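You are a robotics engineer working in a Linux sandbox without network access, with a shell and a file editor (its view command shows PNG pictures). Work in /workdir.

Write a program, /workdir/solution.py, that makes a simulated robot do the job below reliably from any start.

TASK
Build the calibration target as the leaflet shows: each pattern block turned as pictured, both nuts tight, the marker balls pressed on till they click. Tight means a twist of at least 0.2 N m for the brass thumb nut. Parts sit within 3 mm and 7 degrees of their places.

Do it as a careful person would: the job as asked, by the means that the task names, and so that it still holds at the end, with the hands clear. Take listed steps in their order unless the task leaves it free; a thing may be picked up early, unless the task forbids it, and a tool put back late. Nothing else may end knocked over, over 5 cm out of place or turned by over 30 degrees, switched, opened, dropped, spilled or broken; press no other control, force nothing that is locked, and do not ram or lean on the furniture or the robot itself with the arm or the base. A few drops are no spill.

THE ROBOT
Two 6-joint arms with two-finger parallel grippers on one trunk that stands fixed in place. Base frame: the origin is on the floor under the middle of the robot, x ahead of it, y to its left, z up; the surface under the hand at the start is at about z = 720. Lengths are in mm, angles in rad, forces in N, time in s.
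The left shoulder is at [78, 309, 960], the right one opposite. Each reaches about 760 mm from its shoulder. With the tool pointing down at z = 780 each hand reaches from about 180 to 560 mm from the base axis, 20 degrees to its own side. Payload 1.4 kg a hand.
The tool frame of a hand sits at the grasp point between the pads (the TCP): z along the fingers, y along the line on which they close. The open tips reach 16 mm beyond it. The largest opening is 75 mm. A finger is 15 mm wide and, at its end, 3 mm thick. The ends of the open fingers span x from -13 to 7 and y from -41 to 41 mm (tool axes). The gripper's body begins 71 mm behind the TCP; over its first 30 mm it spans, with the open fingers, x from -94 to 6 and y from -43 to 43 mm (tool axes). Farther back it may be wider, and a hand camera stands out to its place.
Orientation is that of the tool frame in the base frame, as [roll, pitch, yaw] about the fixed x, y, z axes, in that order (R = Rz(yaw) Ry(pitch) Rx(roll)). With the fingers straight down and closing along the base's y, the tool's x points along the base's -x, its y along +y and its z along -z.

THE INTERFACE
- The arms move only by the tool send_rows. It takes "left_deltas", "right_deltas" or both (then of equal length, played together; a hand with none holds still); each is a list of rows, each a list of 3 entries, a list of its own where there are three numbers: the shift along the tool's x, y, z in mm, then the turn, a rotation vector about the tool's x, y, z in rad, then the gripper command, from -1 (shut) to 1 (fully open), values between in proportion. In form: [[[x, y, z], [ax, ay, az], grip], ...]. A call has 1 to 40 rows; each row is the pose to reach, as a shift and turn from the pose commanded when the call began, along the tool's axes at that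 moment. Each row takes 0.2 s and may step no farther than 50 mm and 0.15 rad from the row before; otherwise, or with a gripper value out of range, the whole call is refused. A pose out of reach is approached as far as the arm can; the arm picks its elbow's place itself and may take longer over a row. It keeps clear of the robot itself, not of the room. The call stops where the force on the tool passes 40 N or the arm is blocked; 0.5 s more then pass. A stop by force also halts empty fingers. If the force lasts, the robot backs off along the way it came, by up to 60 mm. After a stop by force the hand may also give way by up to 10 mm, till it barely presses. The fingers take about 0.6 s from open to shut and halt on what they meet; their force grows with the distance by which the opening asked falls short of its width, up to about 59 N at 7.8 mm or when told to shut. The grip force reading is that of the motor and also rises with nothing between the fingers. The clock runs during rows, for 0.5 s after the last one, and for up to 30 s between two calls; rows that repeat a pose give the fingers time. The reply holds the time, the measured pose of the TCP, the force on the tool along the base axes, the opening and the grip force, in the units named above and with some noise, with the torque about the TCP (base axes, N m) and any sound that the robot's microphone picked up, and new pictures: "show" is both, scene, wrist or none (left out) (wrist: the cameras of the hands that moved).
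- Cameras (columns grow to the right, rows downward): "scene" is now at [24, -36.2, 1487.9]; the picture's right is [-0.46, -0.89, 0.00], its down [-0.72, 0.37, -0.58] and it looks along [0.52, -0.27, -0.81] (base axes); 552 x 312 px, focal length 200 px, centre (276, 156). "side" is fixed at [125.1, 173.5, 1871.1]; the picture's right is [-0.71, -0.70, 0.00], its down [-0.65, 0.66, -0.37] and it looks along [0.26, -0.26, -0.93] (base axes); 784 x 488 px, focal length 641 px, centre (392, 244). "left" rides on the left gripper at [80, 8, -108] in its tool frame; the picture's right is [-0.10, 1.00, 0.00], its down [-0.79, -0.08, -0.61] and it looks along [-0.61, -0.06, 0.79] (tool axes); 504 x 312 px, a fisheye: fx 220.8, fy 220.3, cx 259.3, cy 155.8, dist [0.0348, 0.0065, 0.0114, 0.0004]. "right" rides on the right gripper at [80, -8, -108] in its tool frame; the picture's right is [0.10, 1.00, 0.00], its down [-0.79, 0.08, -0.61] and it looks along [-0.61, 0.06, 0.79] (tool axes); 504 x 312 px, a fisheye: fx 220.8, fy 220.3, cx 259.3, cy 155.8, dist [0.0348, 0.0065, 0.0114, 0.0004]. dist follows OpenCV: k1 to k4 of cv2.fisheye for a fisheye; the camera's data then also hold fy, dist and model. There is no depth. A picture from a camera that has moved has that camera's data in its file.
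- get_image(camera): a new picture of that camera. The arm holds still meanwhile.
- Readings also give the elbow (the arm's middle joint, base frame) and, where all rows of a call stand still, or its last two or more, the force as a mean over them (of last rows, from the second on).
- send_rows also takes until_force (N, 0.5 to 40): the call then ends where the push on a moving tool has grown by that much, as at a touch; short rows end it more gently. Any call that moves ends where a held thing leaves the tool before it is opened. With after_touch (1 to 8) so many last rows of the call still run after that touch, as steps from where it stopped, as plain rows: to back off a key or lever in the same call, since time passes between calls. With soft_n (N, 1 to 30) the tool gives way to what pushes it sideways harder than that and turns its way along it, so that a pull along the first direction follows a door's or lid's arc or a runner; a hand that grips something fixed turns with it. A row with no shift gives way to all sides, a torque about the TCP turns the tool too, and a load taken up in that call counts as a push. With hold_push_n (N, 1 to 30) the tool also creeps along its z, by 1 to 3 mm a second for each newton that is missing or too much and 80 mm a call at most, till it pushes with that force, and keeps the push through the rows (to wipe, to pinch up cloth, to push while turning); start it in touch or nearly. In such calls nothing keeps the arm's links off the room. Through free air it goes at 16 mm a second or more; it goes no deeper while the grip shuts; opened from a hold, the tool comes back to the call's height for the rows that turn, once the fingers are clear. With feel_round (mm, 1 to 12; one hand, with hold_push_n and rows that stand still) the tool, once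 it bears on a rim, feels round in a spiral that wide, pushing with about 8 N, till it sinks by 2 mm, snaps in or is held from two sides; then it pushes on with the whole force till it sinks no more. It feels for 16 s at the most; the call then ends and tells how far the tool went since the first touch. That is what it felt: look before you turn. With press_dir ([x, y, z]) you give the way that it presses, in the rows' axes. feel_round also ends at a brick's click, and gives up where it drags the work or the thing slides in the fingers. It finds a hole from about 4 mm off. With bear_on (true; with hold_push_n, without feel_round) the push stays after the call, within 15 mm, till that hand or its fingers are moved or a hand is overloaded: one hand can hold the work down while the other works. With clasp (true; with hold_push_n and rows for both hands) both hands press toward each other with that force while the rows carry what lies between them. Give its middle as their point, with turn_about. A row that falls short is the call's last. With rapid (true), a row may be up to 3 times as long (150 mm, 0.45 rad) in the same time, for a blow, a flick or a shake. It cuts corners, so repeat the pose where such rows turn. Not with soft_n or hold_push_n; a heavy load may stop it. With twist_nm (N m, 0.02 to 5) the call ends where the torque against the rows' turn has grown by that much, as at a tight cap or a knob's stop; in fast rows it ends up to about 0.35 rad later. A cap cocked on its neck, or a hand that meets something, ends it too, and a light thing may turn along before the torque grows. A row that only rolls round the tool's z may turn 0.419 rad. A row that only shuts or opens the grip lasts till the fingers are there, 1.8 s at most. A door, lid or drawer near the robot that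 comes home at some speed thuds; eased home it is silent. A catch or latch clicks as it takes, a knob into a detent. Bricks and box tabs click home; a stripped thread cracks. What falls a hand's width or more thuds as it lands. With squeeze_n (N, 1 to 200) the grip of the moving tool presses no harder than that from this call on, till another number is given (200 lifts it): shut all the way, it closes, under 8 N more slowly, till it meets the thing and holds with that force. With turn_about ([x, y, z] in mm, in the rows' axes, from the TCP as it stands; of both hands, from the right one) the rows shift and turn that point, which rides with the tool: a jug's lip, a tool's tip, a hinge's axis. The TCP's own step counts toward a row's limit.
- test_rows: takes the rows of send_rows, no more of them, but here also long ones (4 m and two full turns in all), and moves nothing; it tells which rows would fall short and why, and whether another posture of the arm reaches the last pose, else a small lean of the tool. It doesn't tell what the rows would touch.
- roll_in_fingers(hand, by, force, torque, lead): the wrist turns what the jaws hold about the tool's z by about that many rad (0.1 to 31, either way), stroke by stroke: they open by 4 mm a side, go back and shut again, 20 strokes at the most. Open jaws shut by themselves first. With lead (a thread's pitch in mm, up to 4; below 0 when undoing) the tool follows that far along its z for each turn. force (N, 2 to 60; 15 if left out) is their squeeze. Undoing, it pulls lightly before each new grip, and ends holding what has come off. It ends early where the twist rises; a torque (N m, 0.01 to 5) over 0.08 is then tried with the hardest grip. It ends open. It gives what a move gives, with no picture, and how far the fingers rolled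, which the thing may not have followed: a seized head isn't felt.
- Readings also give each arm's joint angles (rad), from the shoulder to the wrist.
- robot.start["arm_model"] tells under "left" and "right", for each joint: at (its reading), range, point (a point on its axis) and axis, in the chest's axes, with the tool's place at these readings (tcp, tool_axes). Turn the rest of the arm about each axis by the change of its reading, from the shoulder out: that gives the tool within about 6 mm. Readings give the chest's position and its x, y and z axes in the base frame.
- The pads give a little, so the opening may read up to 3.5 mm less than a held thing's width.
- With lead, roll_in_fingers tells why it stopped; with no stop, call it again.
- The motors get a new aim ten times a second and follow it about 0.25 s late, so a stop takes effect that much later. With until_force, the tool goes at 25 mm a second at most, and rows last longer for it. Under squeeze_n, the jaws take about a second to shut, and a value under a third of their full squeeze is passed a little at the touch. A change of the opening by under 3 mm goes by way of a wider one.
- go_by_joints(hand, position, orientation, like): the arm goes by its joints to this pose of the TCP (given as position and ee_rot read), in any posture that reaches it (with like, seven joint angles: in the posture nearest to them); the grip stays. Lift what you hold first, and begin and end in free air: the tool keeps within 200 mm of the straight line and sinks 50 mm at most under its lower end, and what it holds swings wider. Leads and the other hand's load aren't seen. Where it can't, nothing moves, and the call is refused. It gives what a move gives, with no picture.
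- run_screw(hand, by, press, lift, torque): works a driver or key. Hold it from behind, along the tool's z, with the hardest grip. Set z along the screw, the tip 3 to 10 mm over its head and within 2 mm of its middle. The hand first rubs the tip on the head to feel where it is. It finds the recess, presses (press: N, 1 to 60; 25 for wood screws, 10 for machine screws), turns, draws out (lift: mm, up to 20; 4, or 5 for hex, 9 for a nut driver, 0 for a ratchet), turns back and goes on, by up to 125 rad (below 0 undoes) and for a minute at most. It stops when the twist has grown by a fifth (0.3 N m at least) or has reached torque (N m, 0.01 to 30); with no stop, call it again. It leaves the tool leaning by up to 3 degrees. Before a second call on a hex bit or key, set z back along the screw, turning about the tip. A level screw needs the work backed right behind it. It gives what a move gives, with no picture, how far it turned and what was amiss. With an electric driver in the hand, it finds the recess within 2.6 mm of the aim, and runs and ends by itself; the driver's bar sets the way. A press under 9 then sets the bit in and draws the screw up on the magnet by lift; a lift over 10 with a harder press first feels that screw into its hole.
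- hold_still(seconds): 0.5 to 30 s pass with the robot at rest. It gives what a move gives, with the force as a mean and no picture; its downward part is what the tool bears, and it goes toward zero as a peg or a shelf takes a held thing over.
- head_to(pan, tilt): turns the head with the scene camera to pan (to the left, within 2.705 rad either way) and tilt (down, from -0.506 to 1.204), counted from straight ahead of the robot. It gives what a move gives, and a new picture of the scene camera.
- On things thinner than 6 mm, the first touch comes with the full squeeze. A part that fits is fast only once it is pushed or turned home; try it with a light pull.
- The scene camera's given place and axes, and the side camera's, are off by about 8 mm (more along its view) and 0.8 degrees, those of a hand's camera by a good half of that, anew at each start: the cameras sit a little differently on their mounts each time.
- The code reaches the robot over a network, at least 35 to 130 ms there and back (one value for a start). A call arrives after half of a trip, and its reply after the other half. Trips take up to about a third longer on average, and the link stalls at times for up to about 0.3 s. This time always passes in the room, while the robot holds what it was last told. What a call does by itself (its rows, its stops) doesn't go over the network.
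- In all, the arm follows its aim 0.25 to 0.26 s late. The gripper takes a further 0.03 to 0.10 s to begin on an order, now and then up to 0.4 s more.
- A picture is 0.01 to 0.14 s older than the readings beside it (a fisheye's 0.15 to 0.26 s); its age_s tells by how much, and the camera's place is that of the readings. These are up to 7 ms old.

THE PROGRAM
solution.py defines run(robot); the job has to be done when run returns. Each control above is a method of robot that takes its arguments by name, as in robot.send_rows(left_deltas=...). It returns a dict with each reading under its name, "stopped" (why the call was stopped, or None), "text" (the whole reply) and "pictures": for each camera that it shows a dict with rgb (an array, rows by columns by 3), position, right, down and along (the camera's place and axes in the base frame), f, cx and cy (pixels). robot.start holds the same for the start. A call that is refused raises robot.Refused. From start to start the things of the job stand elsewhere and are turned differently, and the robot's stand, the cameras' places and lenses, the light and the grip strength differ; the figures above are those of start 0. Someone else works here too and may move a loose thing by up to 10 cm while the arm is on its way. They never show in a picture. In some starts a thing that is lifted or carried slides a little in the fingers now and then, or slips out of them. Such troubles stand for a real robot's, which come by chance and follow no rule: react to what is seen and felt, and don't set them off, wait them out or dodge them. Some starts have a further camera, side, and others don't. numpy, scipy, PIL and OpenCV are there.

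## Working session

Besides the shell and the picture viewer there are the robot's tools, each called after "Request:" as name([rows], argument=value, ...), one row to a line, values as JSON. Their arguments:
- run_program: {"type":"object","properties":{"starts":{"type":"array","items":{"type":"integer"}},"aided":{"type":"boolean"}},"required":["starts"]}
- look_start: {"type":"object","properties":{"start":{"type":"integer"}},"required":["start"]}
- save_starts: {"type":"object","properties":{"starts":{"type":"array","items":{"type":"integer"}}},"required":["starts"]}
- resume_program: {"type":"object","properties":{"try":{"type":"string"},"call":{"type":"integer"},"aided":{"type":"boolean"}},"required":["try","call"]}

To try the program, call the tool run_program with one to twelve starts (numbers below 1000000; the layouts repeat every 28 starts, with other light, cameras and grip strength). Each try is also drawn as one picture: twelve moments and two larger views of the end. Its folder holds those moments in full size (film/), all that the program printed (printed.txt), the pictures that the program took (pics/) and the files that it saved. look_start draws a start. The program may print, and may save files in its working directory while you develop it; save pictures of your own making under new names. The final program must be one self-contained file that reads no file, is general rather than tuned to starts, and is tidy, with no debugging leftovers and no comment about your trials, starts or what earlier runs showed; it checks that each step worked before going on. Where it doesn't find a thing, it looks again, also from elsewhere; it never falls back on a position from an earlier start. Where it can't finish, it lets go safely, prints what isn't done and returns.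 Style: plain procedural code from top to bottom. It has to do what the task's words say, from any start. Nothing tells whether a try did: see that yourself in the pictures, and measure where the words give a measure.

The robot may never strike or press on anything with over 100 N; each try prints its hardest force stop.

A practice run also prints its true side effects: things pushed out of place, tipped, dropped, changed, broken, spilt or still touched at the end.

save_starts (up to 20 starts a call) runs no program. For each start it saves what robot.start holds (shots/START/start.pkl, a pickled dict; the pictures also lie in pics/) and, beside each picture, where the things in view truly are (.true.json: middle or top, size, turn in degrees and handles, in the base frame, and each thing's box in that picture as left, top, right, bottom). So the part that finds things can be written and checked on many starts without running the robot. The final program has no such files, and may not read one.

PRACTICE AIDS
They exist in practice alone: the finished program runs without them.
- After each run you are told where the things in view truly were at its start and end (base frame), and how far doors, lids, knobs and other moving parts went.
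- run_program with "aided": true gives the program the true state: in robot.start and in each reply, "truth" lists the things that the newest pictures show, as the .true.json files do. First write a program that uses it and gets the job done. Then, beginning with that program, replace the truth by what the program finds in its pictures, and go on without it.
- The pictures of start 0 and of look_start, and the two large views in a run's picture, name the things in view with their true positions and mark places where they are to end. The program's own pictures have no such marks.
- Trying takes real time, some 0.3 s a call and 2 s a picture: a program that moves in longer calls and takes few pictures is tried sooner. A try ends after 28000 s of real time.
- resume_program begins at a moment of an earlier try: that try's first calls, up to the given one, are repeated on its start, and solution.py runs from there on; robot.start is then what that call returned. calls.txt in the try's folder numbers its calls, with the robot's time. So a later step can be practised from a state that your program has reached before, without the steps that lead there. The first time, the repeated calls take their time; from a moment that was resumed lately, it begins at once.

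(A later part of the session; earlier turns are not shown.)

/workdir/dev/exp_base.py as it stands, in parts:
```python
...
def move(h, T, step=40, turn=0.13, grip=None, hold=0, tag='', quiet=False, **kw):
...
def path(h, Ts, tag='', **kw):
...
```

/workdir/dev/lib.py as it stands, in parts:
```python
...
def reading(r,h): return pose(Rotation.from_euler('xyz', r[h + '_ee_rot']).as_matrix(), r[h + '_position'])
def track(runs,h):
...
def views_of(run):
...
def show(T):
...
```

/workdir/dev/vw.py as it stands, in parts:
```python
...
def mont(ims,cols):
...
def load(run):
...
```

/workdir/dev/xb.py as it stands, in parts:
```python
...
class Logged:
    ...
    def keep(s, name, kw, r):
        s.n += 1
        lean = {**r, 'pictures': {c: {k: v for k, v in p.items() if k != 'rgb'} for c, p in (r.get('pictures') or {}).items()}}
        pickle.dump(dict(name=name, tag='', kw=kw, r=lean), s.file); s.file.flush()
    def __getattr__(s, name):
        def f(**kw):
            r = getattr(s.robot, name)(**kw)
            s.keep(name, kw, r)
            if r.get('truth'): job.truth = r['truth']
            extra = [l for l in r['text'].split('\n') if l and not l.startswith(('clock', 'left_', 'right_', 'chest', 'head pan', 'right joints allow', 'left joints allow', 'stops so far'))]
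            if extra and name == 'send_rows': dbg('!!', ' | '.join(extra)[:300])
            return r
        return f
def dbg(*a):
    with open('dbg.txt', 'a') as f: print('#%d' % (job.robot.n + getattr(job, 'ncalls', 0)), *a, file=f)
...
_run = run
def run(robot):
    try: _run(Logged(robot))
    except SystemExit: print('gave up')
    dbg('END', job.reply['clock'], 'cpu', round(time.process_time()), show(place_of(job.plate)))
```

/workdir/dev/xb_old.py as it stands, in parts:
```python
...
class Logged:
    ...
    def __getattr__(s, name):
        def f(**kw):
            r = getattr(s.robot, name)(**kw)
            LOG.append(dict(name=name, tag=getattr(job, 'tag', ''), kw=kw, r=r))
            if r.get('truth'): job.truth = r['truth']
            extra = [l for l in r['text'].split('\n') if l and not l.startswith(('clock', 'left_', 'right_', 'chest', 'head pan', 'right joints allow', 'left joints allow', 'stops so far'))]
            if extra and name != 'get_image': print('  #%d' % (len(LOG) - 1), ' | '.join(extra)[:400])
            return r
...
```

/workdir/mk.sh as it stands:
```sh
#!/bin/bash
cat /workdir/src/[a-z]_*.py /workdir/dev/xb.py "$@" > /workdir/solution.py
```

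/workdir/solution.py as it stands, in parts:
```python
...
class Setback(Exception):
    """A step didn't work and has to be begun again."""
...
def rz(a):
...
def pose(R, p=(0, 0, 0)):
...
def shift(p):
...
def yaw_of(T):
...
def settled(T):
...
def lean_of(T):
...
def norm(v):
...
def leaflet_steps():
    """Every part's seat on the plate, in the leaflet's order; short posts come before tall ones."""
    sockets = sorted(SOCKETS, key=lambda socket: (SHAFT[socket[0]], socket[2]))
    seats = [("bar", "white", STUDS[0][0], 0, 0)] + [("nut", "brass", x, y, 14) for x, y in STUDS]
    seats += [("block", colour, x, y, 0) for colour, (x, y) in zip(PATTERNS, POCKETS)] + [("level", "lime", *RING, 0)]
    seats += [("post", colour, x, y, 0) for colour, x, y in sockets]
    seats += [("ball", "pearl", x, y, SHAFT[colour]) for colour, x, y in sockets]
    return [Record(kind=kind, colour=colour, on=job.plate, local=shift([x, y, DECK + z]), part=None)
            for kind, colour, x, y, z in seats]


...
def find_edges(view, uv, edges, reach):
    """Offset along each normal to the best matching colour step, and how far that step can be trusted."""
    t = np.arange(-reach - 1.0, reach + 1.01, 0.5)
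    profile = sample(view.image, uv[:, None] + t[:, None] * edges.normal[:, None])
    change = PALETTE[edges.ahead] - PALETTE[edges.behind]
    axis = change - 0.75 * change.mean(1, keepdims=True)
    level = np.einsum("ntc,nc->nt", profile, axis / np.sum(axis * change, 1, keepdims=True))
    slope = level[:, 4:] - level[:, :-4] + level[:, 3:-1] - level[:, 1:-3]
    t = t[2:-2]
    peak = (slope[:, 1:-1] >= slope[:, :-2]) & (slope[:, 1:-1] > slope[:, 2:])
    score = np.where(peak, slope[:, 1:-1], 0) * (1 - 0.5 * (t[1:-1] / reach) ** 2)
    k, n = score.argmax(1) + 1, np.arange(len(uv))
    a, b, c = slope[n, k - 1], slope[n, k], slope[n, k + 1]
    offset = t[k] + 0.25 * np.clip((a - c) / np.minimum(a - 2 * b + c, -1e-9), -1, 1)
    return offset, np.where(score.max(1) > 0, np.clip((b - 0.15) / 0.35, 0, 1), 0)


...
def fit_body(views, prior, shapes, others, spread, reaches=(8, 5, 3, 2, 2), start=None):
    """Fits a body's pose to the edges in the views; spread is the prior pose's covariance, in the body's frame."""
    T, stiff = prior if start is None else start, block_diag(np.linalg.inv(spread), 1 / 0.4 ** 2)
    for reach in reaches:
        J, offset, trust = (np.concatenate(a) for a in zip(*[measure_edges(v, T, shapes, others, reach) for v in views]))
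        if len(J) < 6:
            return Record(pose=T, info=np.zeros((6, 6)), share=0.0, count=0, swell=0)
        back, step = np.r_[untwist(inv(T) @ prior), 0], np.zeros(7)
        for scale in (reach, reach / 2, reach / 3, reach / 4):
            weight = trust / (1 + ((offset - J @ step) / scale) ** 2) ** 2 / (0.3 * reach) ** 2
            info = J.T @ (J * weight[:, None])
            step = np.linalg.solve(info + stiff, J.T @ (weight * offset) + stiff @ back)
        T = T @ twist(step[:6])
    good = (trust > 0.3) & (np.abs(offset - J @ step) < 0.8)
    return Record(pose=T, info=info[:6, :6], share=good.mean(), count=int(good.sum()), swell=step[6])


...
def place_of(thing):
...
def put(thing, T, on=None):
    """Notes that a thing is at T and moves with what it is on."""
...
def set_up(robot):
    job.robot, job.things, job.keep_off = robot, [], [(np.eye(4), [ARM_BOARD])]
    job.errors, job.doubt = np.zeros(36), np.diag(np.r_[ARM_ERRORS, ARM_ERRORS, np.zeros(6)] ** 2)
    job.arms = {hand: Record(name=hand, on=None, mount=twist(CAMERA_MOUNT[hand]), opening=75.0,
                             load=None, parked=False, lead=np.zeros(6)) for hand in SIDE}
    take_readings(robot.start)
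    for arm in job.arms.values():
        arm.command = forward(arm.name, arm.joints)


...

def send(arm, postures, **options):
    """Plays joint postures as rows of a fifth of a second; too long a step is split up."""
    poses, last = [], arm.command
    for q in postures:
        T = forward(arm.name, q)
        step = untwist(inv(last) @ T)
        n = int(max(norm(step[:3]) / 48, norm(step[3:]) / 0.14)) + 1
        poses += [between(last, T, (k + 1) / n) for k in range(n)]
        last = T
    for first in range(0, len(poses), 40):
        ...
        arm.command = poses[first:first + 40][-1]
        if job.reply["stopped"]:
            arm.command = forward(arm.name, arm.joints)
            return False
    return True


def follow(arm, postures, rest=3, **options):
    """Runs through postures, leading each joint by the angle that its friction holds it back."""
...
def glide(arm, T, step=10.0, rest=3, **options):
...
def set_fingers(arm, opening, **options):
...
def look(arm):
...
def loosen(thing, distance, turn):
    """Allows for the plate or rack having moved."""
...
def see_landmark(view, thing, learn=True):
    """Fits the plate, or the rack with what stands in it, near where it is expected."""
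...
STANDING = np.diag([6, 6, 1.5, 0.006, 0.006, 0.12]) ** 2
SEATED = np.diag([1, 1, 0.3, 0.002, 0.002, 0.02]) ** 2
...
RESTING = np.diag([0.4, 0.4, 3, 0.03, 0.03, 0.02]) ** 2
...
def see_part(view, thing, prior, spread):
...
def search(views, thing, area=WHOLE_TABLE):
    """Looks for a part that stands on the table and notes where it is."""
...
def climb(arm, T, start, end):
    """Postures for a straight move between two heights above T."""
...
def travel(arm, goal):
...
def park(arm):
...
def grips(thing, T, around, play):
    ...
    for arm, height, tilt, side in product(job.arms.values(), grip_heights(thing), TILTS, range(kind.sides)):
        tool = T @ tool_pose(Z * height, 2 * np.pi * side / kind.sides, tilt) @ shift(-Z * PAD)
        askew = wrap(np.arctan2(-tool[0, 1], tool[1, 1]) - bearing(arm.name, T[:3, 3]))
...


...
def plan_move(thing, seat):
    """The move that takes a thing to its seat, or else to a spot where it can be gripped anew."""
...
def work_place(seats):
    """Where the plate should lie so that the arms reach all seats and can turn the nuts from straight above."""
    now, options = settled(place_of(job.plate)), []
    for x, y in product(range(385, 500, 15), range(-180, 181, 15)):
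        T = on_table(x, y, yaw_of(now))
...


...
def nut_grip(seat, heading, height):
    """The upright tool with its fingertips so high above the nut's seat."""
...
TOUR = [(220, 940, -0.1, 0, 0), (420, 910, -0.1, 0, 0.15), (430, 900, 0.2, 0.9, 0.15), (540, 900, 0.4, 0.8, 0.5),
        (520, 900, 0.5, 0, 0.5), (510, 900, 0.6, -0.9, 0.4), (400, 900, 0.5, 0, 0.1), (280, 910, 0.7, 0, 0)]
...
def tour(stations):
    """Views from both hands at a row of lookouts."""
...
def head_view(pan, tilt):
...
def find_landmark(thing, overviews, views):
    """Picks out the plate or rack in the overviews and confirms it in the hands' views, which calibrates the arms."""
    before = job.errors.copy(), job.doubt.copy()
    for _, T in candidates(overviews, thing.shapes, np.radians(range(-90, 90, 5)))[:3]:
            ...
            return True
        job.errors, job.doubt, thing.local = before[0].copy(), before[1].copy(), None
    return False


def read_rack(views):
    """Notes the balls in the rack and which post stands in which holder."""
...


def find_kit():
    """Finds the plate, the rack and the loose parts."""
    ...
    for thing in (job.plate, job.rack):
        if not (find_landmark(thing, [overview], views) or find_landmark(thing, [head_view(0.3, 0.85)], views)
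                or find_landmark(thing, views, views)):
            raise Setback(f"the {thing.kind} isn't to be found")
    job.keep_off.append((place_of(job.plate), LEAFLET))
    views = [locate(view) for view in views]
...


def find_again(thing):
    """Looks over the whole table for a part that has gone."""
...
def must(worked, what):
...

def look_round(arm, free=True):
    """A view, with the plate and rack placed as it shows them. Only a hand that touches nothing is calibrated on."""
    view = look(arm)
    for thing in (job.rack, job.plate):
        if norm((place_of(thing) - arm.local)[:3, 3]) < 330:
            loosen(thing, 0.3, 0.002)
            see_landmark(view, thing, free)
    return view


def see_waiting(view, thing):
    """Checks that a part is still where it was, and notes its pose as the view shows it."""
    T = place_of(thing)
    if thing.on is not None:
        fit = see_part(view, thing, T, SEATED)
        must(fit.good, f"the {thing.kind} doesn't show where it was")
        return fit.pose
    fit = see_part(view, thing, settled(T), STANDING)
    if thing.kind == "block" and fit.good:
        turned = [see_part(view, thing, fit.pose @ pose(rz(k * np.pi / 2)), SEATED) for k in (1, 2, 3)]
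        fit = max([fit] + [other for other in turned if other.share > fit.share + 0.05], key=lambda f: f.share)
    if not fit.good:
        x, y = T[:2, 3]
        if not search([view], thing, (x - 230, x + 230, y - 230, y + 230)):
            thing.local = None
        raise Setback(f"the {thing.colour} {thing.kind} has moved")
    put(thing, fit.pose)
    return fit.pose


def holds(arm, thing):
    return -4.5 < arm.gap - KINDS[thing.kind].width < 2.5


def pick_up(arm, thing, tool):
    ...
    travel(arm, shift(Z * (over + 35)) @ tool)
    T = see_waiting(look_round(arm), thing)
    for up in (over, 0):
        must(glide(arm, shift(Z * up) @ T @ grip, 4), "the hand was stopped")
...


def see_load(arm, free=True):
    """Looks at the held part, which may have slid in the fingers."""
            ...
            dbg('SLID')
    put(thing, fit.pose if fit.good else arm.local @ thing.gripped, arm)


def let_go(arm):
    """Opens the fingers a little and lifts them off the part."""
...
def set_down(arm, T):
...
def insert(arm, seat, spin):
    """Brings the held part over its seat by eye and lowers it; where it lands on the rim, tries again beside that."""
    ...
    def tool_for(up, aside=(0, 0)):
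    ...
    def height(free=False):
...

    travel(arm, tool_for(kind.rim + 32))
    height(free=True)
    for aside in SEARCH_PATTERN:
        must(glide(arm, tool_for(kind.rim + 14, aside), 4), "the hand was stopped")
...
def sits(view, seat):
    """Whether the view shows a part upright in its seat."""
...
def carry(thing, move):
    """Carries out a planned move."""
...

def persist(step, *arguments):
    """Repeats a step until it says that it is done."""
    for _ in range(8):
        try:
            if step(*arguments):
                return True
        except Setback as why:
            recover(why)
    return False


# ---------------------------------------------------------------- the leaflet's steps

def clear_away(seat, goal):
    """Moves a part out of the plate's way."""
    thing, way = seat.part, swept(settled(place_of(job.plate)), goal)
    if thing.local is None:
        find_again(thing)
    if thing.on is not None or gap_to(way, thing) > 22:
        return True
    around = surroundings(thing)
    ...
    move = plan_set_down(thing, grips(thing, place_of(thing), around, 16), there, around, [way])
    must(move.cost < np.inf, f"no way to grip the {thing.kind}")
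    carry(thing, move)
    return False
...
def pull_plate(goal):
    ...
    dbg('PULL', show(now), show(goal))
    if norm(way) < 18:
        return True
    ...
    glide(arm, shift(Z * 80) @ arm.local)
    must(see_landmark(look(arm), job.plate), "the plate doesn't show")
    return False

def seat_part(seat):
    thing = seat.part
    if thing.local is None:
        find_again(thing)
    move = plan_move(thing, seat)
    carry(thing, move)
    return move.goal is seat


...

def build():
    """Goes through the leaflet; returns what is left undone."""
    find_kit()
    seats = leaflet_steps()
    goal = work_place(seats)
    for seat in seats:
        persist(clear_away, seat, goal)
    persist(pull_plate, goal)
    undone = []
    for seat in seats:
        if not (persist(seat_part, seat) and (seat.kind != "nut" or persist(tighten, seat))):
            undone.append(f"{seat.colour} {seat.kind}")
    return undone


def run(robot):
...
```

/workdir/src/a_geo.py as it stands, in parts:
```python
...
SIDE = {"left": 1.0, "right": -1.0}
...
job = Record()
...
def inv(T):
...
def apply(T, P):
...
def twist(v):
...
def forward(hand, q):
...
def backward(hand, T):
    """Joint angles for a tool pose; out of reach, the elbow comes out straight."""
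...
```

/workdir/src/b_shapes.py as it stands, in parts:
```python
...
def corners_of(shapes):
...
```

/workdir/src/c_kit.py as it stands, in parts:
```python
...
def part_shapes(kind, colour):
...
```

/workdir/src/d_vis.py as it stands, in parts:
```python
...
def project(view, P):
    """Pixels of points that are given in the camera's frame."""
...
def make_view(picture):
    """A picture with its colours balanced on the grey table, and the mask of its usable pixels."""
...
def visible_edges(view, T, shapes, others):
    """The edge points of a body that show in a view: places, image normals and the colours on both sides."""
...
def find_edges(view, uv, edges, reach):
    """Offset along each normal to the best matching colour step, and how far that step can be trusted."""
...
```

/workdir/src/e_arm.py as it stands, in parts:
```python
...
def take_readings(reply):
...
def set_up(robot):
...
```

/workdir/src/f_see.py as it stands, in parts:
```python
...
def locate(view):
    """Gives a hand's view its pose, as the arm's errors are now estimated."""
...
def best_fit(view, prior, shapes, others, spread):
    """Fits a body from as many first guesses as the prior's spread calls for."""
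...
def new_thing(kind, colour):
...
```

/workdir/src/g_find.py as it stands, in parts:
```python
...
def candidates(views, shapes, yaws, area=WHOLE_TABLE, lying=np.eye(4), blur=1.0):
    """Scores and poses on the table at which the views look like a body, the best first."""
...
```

View /workdir/tmp/v.png

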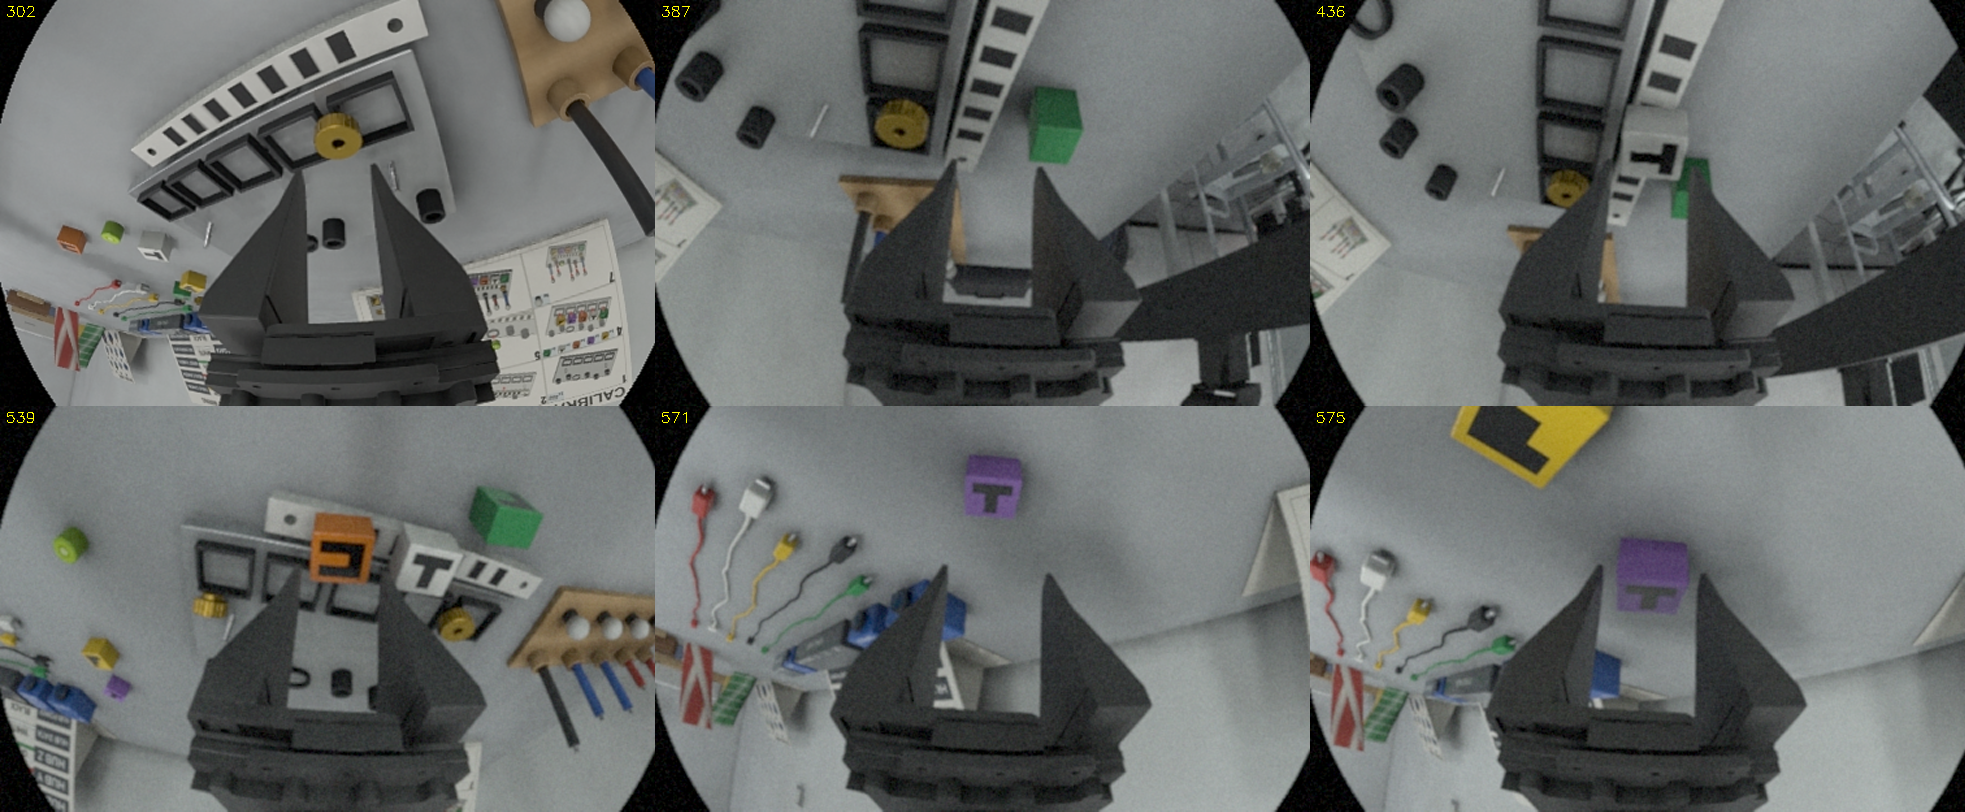

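```bash
cd /workdir && export OMP_NUM_THREADS=1 OPENBLAS_NUM_THREADS=1; ls runs/024_start24; cat > tmp/a.py <<'E'
exec(open('dev/lib.py').read())
L=load('24_24'); h='left'
for i,e in enumerate(L[:260]):
    if 'out of reach' in e['r']['text']:
        rows=e['kw']['left_deltas']
        line=[l for l in e['r']['text'].split('\n') if 'out of reach' in l][0]
        print(i,len(rows),round(e['r']['clock']-L[i-1]['r']['clock'],1),line[55:], show(reading(e['r'],h))[:3], backward(h,reading(e['r'],h)))
print(L[160]['r']['text'])
for i in range(158,166):
    e=L[i]; print(i,e['name'],len(e['kw'].get('left_deltas',[])), np.round(sum(e['kw'].get('left_deltas',[[[],[]]])[-1][:2],[]),2), show(inv(reading(L[i-1]['r'],h))@reading(e['r'],h)) if 'left_position' in e['r'] and 'left_position' in L[i-1]['r'] else '', e['r'].get('left_wrist_force'))
E
python3 tmp/a.py
```

```text
calls.txt
dbg.txt
film
film.png
log.pkl
pics
printed.txt
solution.py
160 12 1.0 n: row 2 (row 2: the arm would meet the robot's body; short by 3.0 mm and 0.0 rad) [353.7  70.5 751.5] [-0.67  0.6   2.04  0.24  0.18  0.68]
193 18 2.8 n: row 11 (row 11: the arm would meet the robot's body; short by 7.0 mm and 0.0 rad) [357.9  71.  756.6] [-0.68  0.57  2.07  0.2   0.23  0.71]
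208 29 1.4 n: row 4 (row 4: the arm would meet the robot's body; short by 22.0 mm and 0.087 rad) [258.4  56.4 738.5] [-0.8   0.71  1.91  0.61  0.03  0.82]Traceback (most recent call last):
  File "/workdir/tmp/a.py", line 7, in <module>
    print(i,len(rows),round(e['r']['clock']-L[i-1]['r']['clock'],1),line[55:], show(reading(e['r'],h))[:3], backward(h,reading(e['r'],h)))
                                            ~~~~~~~~~~~^^^^^^^^^
KeyError: 'clock'
```

```bash
cd /workdir && export OMP_NUM_THREADS=1 OPENBLAS_NUM_THREADS=1; cat > tmp/a.py <<'E'
exec(open('dev/lib.py').read())
L=load('24_24'); h='left'
print(L[160]['r']['text'])
T=track(['24_24'],h)
k=[n for n,t in enumerate(T) if 'out of reach' in t[3]['text']][0]
for q in T[k][1][:3]: print(q, show(forward(h,q)), forward(h,q)[:3,2])
last=None
for i in range(157,170):
    e=L[i]
    if e['name']!='send_rows': continue
    R=reading(e['r'],h)
    if last is not None: print(i,len(e['kw']['left_deltas']), show(twist(sum(e['kw']['left_deltas'][-1][:2],[]))), show(inv(last)@R), e['r'].get('left_wrist_force'))
    last=R
E
python3 tmp/a.py
```

```text
clock: 297.5
left_position: [353.7, 70.5, 751.5]
left_ee_rot: [-3.105, 0.325, -3.1]
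left_wrist_force: [12.9, -0.7, 0.7]
left_torque: [-0.07, -0.26, 0.23]
left_finger_gap: 12.9
left_grasp_force: 49.8
left_joint angles: [0.67, 0.595, 0.0, 2.035, 0.237, 1.752, 0.682]
left_elbow: [192.1, 196.0, 1179.0]
left hand out of reach, approached as far as the arm can: row 2 (row 2: the arm would meet the robot's body; short by 3.0 mm and 0.0 rad)
right_position: [324.9, -325.6, 949.0]
right_ee_rot: [-3.089, 0.129, -2.95]
right_wrist_force: [0.3, -0.3, -0.8]
right_torque: [0.01, -0.02, -0.01]
right_finger_gap: 33.3
right_grasp_force: 0.2
right_joint angles: [-0.045, 0.019, 0.0, 1.916, 1.068, 1.592, -0.234]
right_elbow: [85.0, -301.0, 1223.8]
left joints allow a turn about the tool's z of: [2.793, 0.0]
chest position: [0.3, -0.0, 960.1]
chest axes: [[1.0, 0.0, -0.0002], [0.0, 1.0, 0.0], [0.0002, 0.0, 1.0]]
head pan, tilt: [0.002, 1.051]
[-0.71  0.62  2.08  0.49  0.06  0.66] [266.  102.8 739.7   4.5 179.7   7.3] [ 0.    0.08 -1.  ]
[-0.72  0.61  2.1   0.48  0.06  0.67] [261.4 103.2 739.9   4.5 179.6   7.3] [ 0.01  0.08 -1.  ]
[-0.72  0.6   2.12  0.47  0.07  0.68] [256.9 103.7 740.1   4.5 179.5   7.3] [ 0.01  0.08 -1.  ]
158 1 [ 0. -0.  0.  0.  0.  0.] [-0.7  1.7 -0.  -0.6 -0.3 -0.2] [3.4, -2.3, 2.0]
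159 40 [245.8  34.6 -71.8  -4.6  17.7   4. ] [161.3   3.5 -51.8   0.8  -0.7  -1.8] [13.1, -0.6, 1.7]
160 12 [-61.4 -25.4 -15.3   5.2 -18.   -4.1] [ 6.8  0.5 -2.4 -0.   0.4  0.1] [12.9, -0.7, 0.7]
161 1 [-21.6  -2.3   8.2   0.4  -0.6  -1.6] [-2.3  0.8  1.  -0.7  2.2  0. ] [3.6, 0.9, 7.1]
162 1 [-0. -0.  0.  0.  0.  0.] [ 6.4  4.6 -1.6 -0.7  1.8  0.7] [4.4, 1.4, 8.2]
163 12 [-22.8   1.1 -80.3  -0.9   3.6   0.9] [ 26.9  22.2 -64.8  -6.1  17.7   3.9] [-0.1, 0.3, -2.1]
165 14 [-0.2 -2.7 22.4  0.6 -3.4 -1.5] [ 0.2 -5.7 19.6  1.3 -2.8 -1. ] [1.3, -0.5, -0.7]
167 30 [ 8.6  0.7 31.3  0.1  0.1  0.1] [ 9.8  1.7 29.7  0.1  0.5  0.2] [0.1, -0.8, -1.1]
169 31 [ 7.   0.2 20.9 -0.1 -0.2 -0. ] [14.7  3.2 20.  -0.7  1.7  0.1] [1.3, -0.7, 0.6]
```

```bash
cd /workdir && export OMP_NUM_THREADS=1 OPENBLAS_NUM_THREADS=1; cat >> dev/lib.py <<'E'
def marks(view, T, shapes, others=(), sc=5, w=55):
    """crop round a body with good (green) and bad (red) edge points"""
    e = visible_edges(view, T, shapes, list(others)); uv = project(view, apply(inv(view.pose) @ T, e.P))
    c = project(view, apply(inv(view.pose) @ T, [corners_of(shapes).mean(0)]))[0].astype(int)
    big = cv2.copyMakeBorder(view.image, 300, 300, 300, 300, 0)
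    im = cv2.resize(np.clip(big[c[1]-w+300:c[1]+w+300, c[0]-w+300:c[0]+w+300, ::-1] * 1.3, 0, 255).astype('uint8'), None, fx=sc, fy=sc, interpolation=cv2.INTER_CUBIC)
    if len(uv):
        off, trust = find_edges(view, uv, e, 2)
        for (u, v), o, t in zip((uv - c + w + .5) * sc - .5, off, trust):
            cv2.circle(im, (int(round(u)), int(round(v))), 1, (255, 0, 0) if t <= .3 else (0, 255, 0) if abs(o) < .8 else (0, 0, 255), -1)
    return im
def state(run, n, L={}):
    """the job as it stood just before picture n; returns that view"""
    if run not in L: L[run] = load(run)
    e = L[run][n]; s = e['state']
    set_up(Record(start=L[run][0]['r'])); job.errors, job.doubt = s['errors'], s['doubt']
    for h in SIDE: job.arms[h].mount = s['mounts'][h]
    take_readings([x['r'] for x in L[run][:n + 1] if 'left_position' in x['r']][-1])
    for k, c, *_ in s['things']: new_thing(k, c)
    for t, (_, _, on, local, more) in zip(job.things, s['things']):
        t.on, t.local = job.arms[on] if on in SIDE else None if on is None else job.things[on], local; vars(t).update(more)
        if on in SIDE: t.on.load = t
    if job.things: job.plate, job.rack = job.things[:2]
    job.kit_span = s['span']
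    arm = job.arms[e['kw']['camera']]; v = make_view(e['r']['pictures'][arm.name]); v.arm, v.joints, v.gap = arm, arm.joints, arm.gap
    return locate(v)
def the(kind, colour=None): return [t for t in job.things if t.kind == kind and colour in (None, t.colour)]
E
cat > tmp/a.py <<'E'
exec(open('dev/lib.py').read())
L=load('24_24'); set_up(Record(start=L[0]['r']))
V={v.i:v for v in views_of('24_24') if v.i in (571,573,575)}
ims=[]
for i,v in V.items():
    sh=part_shapes('block','purple'); v.fingers=[]
    s,T=candidates([v],sh,np.radians([-132]),(500,700,-350,-100))[0]
    f=best_fit(v,T,sh,[],np.diag([10,10,10,.1,.1,.1])**2)
    print(i,s,show(f.pose),f.share,f.count,f.swell)
    ims.append(marks(v,f.pose,sh,sc=6,w=42))
cv2.imwrite('tmp/v.png',mont(ims,3))
E
python3 tmp/a.py
```

```text
571 0.5764699 [ 627.8 -227.3  721.8    2.9   -4.3 -132.3] 0.9637681159420289 133 0.24626845494382243
573 0.5680116 [ 625.  -227.1  724.     3.2   -3.6 -132.1] 0.8834355828220859 144 0.17274872152441806
575 0.42849594 [ 623.2 -227.2  722.8    2.3   -2.9 -132.5] 0.5082872928176796 92 0.1650950287802202
```

View /workdir/tmp/v.png

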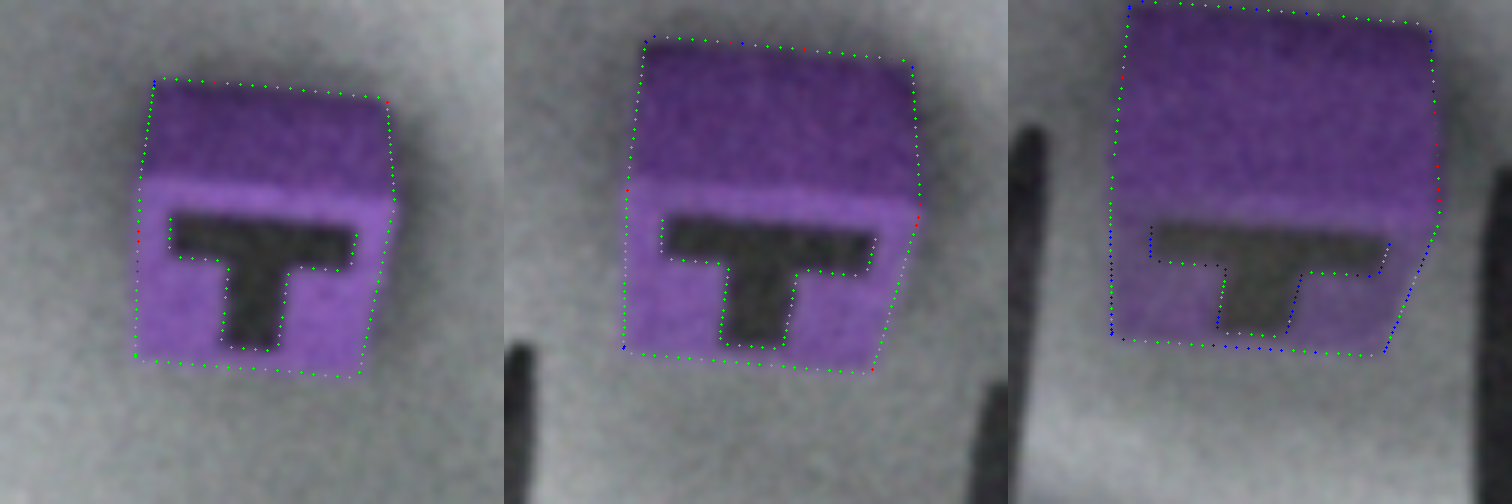

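```bash
cd /workdir && cat > dev/ed.py <<'E'
"""tiny helper: rep(file, old, new)"""
import glob
def rep(f, old, new):
    f = glob.glob(f'/workdir/src/{f}_*.py')[0] if len(f) == 1 else '/workdir/' + f
    s = open(f).read()
    assert s.count(old) == 1, (f, s.count(old), old[:60])
    open(f, 'w').write(s.replace(old, new))
def fn(f, name, new):
    """replace a whole top-level function"""
    import re
    f = glob.glob(f'/workdir/src/{f}_*.py')[0]
    s = open(f).read()
    m = re.search(r'^def %s\(.*?(?=\n\n\n|\n*\Z)' % name, s, re.S | re.M)
    assert m, name
    rest = s[m.end():] if new.strip() else s[m.end():].lstrip('\n')
    open(f, 'w').write(s[:m.start()] + new.strip('\n') + rest)
E
python3 - <<'E'
import sys; sys.path.insert(0,'dev')
from ed import *
rep('d','np.clip((b - 0.15) / 0.35, 0, 1)','np.clip((b - 0.08) / 0.3, 0, 1)')
rep('d','good = (trust > 0.3)','good = (trust > 0.2)')
rep('h','2 * np.pi * side / kind.sides, tilt)','np.pi / 2 + 2 * np.pi * side / kind.sides, tilt)')
rep('h','range(385, 500, 15)','range(425, 500, 15)')
rep('e','''        if job.reply["stopped"]:
            arm.command = forward(arm.name, arm.joints)
            return False
    return True
''','''        if job.reply["stopped"] or "out of reach" in job.reply["text"]:
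            relax(arm)
            return False
    return True
''')
rep('e','''def send(arm''','''def relax(arm):
    """Makes the measured pose the commanded one, as a stop does by itself."""
    reply = job.reply
    arm.command = forward(arm.name, arm.joints)
    if not reply["stopped"]:
        try:
            take_readings(job.robot.go_by_joints(hand=arm.name, position=list(reply[arm.name + "_position"]),
                                                 orientation=list(reply[arm.name + "_ee_rot"]),
                                                 like=list(reply[arm.name + "_joint angles"])))
        except job.robot.Refused as why:
            print(why)
        dbg('RELAX', show(inv(arm.command) @ forward(arm.name, arm.joints)))


def send(arm''')
fn('j','look_round','''
def look_round(arm, free=True):
    """A view, with the plate and rack placed as it shows them. Only a hand that touches nothing is calibrated on."""
    view = look(arm)
    view.shows = []
    for thing in (job.rack, job.plate):
        if norm((place_of(thing) - arm.local)[:3, 3]) < 330:
            loosen(thing, 0.3, 0.002)
            if see_landmark(view, thing, free):
                view.shows.append(thing.kind)
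    return view


def rely_on(view, thing):
    """Makes sure that the plate or rack is where the view was expected to show it."""
    if thing.kind not in view.shows:
        job.astray.append(thing)
        raise Setback(f"the {thing.kind} doesn't show where it was")
''')
fn('j','see_waiting','''
def see_waiting(view, thing):
    """Checks that a part is still where it was, and notes its pose as the view shows it."""
    T = place_of(thing)
    if thing.on is not None:
        fit = see_part(view, thing, T, SEATED)
        if not fit.good:
            rely_on(view, thing.on)
            thing.on, thing.local = None, None
        must(fit.good, f"the {thing.kind} doesn't show where it was")
        return fit.pose
    fit = see_part(view, thing, settled(T), STANDING)
    if thing.kind == "block" and fit.good:
        turned = [see_part(view, thing, fit.pose @ pose(rz(k * np.pi / 2)), SEATED) for k in (1, 2, 3)]
        fit = max([fit] + [other for other in turned if other.share > fit.share + 0.08], key=lambda f: f.share)
    if not fit.good:
        x, y = T[:2, 3]
        if not search([view], thing, (x - 230, x + 230, y - 230, y + 230)):
            thing.local = None
        raise Setback(f"the {thing.colour} {thing.kind} has moved")
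    put(thing, fit.pose)
    return fit.pose
''')
rep('j','''    put(thing, fit.pose if fit.good else arm.local @ thing.gripped, arm)
''','''    put(thing, fit.pose if fit.good else arm.local @ thing.gripped, arm)
    return view
''')
rep('j','''    travel(arm, tool_for(kind.rim + 32))
    height(free=True)
''','''    travel(arm, tool_for(kind.rim + 32))
    rely_on(see_load(arm), job.plate)
''')
fn('j','carry','''
def take(thing, move):
    """Begins a planned move."""
    grip = inv(place_of(thing)) @ move.pick
    dbg('MOVE', thing.kind, thing.colour, move.arm.name, round(move.cost, 2), 'tilt', round(np.degrees(np.pi - lean_of(move.pick))), show(place_of(thing))[[0, 1, 5]], '->', show(place_of(move.goal))[[0, 1, 2]], 'clock', job.reply['clock'], 'cpu', round(time.process_time()))
    thing.goal, thing.spin = move.goal, pose(rz(yaw_of(inv(place_of(move.goal)) @ move.drop @ inv(grip))))
    pick_up(move.arm, thing, move.pick)


def deliver(arm):
    """Takes the held part to where it was bound."""
    thing = arm.load
    if thing.goal.on is None:
        return set_down(arm, thing.goal.local @ thing.spin)
    insert(arm, thing.goal, thing.spin)
    let_go(arm)
    must(sits(look_round(arm), thing.goal), f"the {thing.kind} doesn't sit right")
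    put(thing, place_of(thing.goal), job.plate)
    thing.goal.filled = True
''')
fn('j','recover','''
def back_off(arm):
    """Frees a hand after a setback and lifts it, with what it still holds."""
    if arm.load and not holds(arm, arm.load):
        arm.load.on, arm.load.local, arm.load = None, None, None
    if not arm.load and arm.opening == 0:
        set_fingers(arm, arm.gap + 10)
    if not arm.parked:
        follow(arm, climb(arm, arm.local, 0, np.clip(900 - arm.local[2, 3], 5, 60)))
''')
fn('j','persist','''
def persist(step, *arguments):
    """Repeats a step until it says that it is done."""
    for _ in range(8):
        try:
            while job.astray:
                regain(job.astray[-1])
                job.astray.pop()
            for arm in job.arms.values():
                if arm.load:
                    deliver(arm)
            if step(*arguments):
                return
        except Setback as why:
            print("setback:", why)
            dbg('SETBACK', why)
            for arm in job.arms.values():
                back_off(arm)
    raise Setback("too many setbacks")
''')
rep('j','''    must(move.cost < np.inf, f"no way to grip the {thing.kind}")
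    carry(thing, move)''','''    must(move.cost < np.inf, f"no way to grip the {thing.kind}")
    take(thing, move)''')
rep('j','if norm(way) < 18:','if norm(way) < 22:')
rep('j','''    must(see_landmark(look(arm), job.plate), "the plate doesn't show")''','''    rely_on(look_round(arm), job.plate)''')
rep('j','''        look_round(arm)
        must(glide(arm, shift(Z * up) @ place_of(job.plate)''','''        rely_on(look_round(arm), job.plate)
        must(glide(arm, shift(Z * up) @ place_of(job.plate)''')
fn('j','seat_part','''
def seat_part(seat):
    if not seat.filled:
        if seat.part.local is None:
            find_again(seat.part)
        take(seat.part, plan_move(seat.part, seat))
    return seat.filled
''')
rep('j','''    look_round(arm)
    must(glide(arm, nut_grip(seat, first, 18), 4)''','''    rely_on(look_round(arm), job.plate)
    must(glide(arm, nut_grip(seat, first, 18), 4)''')
rep('j','''        look_round(arm)
        must(follow(arm, turn_hand''','''        view = look_round(arm)
        rely_on(view, job.plate)
        dbg('nut height', show(inv(place_of(seat)) @ see_part(view, seat.part, place_of(seat) @ shift(Z * 2), RESTING).pose))
        must(follow(arm, turn_hand''')
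fn('j','build','''
def build():
    """Goes through the leaflet."""
    find_kit()
    job.seats = leaflet_steps()
    goal = work_place(job.seats)
    for seat in job.seats:
        persist(clear_away, seat, goal)
    persist(pull_plate, goal)
    for seat in job.seats:
        persist(seat_part, seat)
        if seat.kind == "nut":
            persist(tighten, seat)
        seat.done = True
''')
fn('j','run','''
def run(robot):
    set_up(robot)
    try:
        build()
    except (Setback, robot.Refused) as why:
        print("stopped:", why)
        print("not done:", ", ".join(f"{seat.colour} {seat.kind}" for seat in job.seats if not seat.done) or "everything")
    for arm in job.arms.values():
        park(arm)
''')
rep('c','part=None)\n','part=None,\n                   filled=False, done=False)\n')
rep('e','''    job.errors, job.doubt = np.zeros(36)''','''    job.seats, job.astray = [], []
    job.errors, job.doubt = np.zeros(36)''')
rep('i','''        if not (find_landmark(thing, [overview], views) or find_landmark(thing, [head_view(0.3, 0.85)], views)
                or find_landmark(thing, views, views)):
            raise Setback(f"the {thing.kind} isn't to be found")
''','''        regain(thing, overview, views)
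''')
rep('i','''def read_rack''','''def regain(thing, overview=None, views=None):
    """Finds the plate or rack wherever it lies."""
    overview, views = overview or head_view(0.0, 1.05), views or tour(TOUR)
    if not (find_landmark(thing, [overview], views) or find_landmark(thing, [head_view(0.3, 0.85)], views)
            or find_landmark(thing, views, views)):
        raise Setback(f"the {thing.kind} isn't to be found")


def read_rack''')
rep('i','before = job.errors.copy(), job.doubt.copy()','before = job.errors.copy(), job.doubt.copy(), thing.local')
rep('i','before[0].copy(), before[1].copy(), None','before[0].copy(), before[1].copy(), before[2]')
rep('dev/xb.py',"pickle.dump(dict(name=name, tag='', kw=kw, r=lean), s.file)","pickle.dump(dict(name=name, tag='', kw=kw, r=lean, state=snapshot() if s.n else None), s.file)")
rep('dev/xb.py',"def dbg(","""def snapshot():
    who = lambda on: None if on is None else getattr(on, 'name', None) or [t is on for t in job.things].index(True)
    return dict(errors=job.errors, doubt=job.doubt, mounts={h: a.mount for h, a in job.arms.items()}, span=getattr(job, 'kit_span', None),
                things=[(t.kind, t.colour, who(t.on), t.local, {k: v for k, v in vars(t).items() if k in ('gripped', 'spin')}) for t in job.things])
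def dbg(""")
rep('dev/xb.py',"            if extra and name == 'send_rows':","            if extra and name != 'get_image':")
E
./mk.sh; export OMP_NUM_THREADS=1 OPENBLAS_NUM_THREADS=1; python3 -c "import ast;ast.parse(open('solution.py').read())"; (python3 dev/dry.py $(seq 0 13) > tmp/d1.txt &  python3 dev/dry.py $(seq 14 27) > tmp/d2.txt; wait); cat tmp/d1.txt tmp/d2.txt | sed 's/ p[LR].*//' 
```

```text
0: 546,-96->425,-120 rack 35/61 clear ba0.4 nu0.3 bl0.6 bl0.5 | bR9 nR17 [r3.6] nR17 [r3.6] bR9 bR34 bR9 bR9 bR9 lR17
1: 538,16->425,0 rack 29/44 clear bl0.5 bl0.5 bl0.5 | bR17 nR17 [l3.6] nR17 [r3.6] bR17 bL9 bR17> bR9 bR9 bR9 lR17
2: 562,78->425,15 rack 50/104 clear ba0.6 bl0.6 bl0.5 | bR17 nL9 [l3.6] nR9 [r3.6] bR47>(1.9) bR17 bR17 bR17 bL17 bR9 lR17
3: 536,-104->425,-135 rack 44/75 clear ba0.5 bl0.6 le0.3 | bR9 nR9 [r3.6] nR17 [r3.6] bR9 bR17> bR9 bR9 bR26 bR9 lR17
4: 542,-64->425,0 rack 22/19 clear ba0.4 bl0.5 le0.6 | bL17 nR17 [l3.6] nR17 [r3.6] bR26> bR17 bL17 bR0 bR9 bR26 lR17
5: 590,-98->425,-60 rack 24/24 clear ba0.5 nu0.4 bl0.5 | bR17 nR17 [l3.6] nR9 [r3.6] bL17 bR17 bR34 bR9 bR34 lR17
6: 620,-88->425,-45 rack 27/25 clear ba0.6 bl0.6 bl0.7 | bR9 nR17 [l3.6] nR9 [r3.6] bR34> bR17 bR9 bR0 bR9 bR17 lR34
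7: 526,-98->425,-60 rack 23/23 clear bl0.6 | FAILbar nR17 [l3.6] nR17 [r3.6] bR17 bR9 bR9 bR9 bR26> bR9 lR17
8: 584,-52->425,-45 rack 31/31 clear ba0.6 bl0.6 bl0.5 | bR9 nR17 [l3.6] nR17 [r3.6] bR17 bL9 bR9 bR17 bR17 lR34
9: 638,20->425,0 rack 47/59 clear bl0.5 bl0.6 | bR17 nR26 [l3.6] FAILnut [r3.6] bL9 bR34> bR17 bR52>(2.8) bR9 bR9 bR9 lR47>(2.2) lR17
10: 552,58->425,45 rack 61/67 clear ba0.4 bl0.5 | bL9 nR26 [l3.6] nR17 [r3.6] bL9 bR9 bR17 bL17> bL17 bR17 lR17
11: 590,-40->425,-30 rack 39/39 clear ba0.6 bl0.5 le0.4 | bR17 nR17 [l3.6] nR9 [r3.6] bL17 bR17 bR9> bR9 bR9 bR26 lR17
12: 552,-2->425,-15 rack 36/38 clear ba0.4 nu0.5 bl0.5 | bR17 nL17 [l3.1] nR34 [r3.6] bR17 bR26> bR17 bR9 bR9 bR9 lR17
13: 638,40->425,-30 rack 12/73 clear ba0.5 bl0.6 bl0.6 bl1.2 | bR17 nR26 [l3.6] nR9 [r3.6] bR17 bR17 bR9 bR9 bL17 lR17
14: 538,-138->425,-150 rack 12/32 clear ba0.5 le0.4 | bR9 nR17 [r3.6] nR9 [r3.6] bR9 bR9 bR9 bR34 bR9 lR17
15: 582,-116->425,-60 rack 30/30 clear ba0.6 nu0.5 bl0.4 le0.5 | bR9 nL17 [l2.9] nR9 [r3.6] bR9 bR9 bR9 bR9 bR17 lR17
16: 522,-8->425,0 rack 30/29 clear bl0.5 | bL26 nR26 [l3.6] nR17 [r3.6] bR0> bR17 bR17 bL9 bR9 bR9 lR17
17: 578,-44->425,-60 rack 17/28 clear bl0.5 bl0.5 bl0.4 | bL41>(1.9) bL17 nR17 [l3.6] nR34 [r3.6] bR17 bL17 bR9 bR9 bR41 lR17
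18: 600,-94->425,-135 rack 46/78 clear ba0.6 nu0.4 bl0.5 | bR9 nR17 [r3.6] nR9 [r3.6] bR9 bR9 bR17 bR9 bR34> bR9 lR52>(2.7) lR17
19: 620,-102->425,-60 rack 29/29 clear ba0.5 bl0.5 le0.5 | bR9 FAILnut [l2.9] nR41>(1.7) nR17 [r3.6] bR17 bR17 bR9 bR26> bR9 bR9 lR17
20: 540,-46->425,-15 rack 37/37 clear ba0.5 | bR17 nR17 [l3.6] nR9 [r3.6] bR17 bR34 bL26 bR26 bR9 lR17
21: 592,-142->425,-165 rack 40/48 clear ba0.5 bl0.7 bl0.6 bl0.5 | bR9 nR26 [r3.6] nR9 [r3.6] bL17 bR9 bR9 bR9 bR17 lR26
22: 554,-8->425,-15 rack 28/35 clear ba0.6 bl0.5 | bR17 nR17 [l3.6] nR9 [r3.6] bR17 bR9> bR17 bL9 bR17 bR41 lR34
23: 632,-4->425,0 rack 36/36 clear ba0.5 blinf bl0.7 | bR17 nR17 [l3.6] nR26 [r3.6] bR26> bR17 FAILblock bR47>(2.0) bR17 bL17 bR9 lR17
24: 616,52->425,15 rack 89/112 clear ba0.5 bl0.5 le0.6 | bL17 nL17 [l3.6] nR26 [r3.6] bR17 bR17 bR9 bR26 bR17 lR17
25: 588,52->425,15 rack 47/67 clear ba0.6 nu0.5 bl0.5 | bL17 nR26 [l3.6] nR17 [r3.6] bR17 bR17 bR17 bR9 bR47>(1.8) bR9 lR34
26: 548,-58->425,-45 rack 30/29 clear nu0.3 bl0.6 bl0.6 le0.5 | bR17 nR17 [l3.6] nR9 [r3.6] bR17 bR17 bR9 bR0 bR9 lR17
27: 604,-90->425,-120 rack 37/65 clear ba0.4 nu0.3 bl0.7 bl0.6 le0.5 | bR9 nR17 [r3.6] nR9 [r3.6] bL17 bR26 bR9 bR9 bR17 lR17
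```

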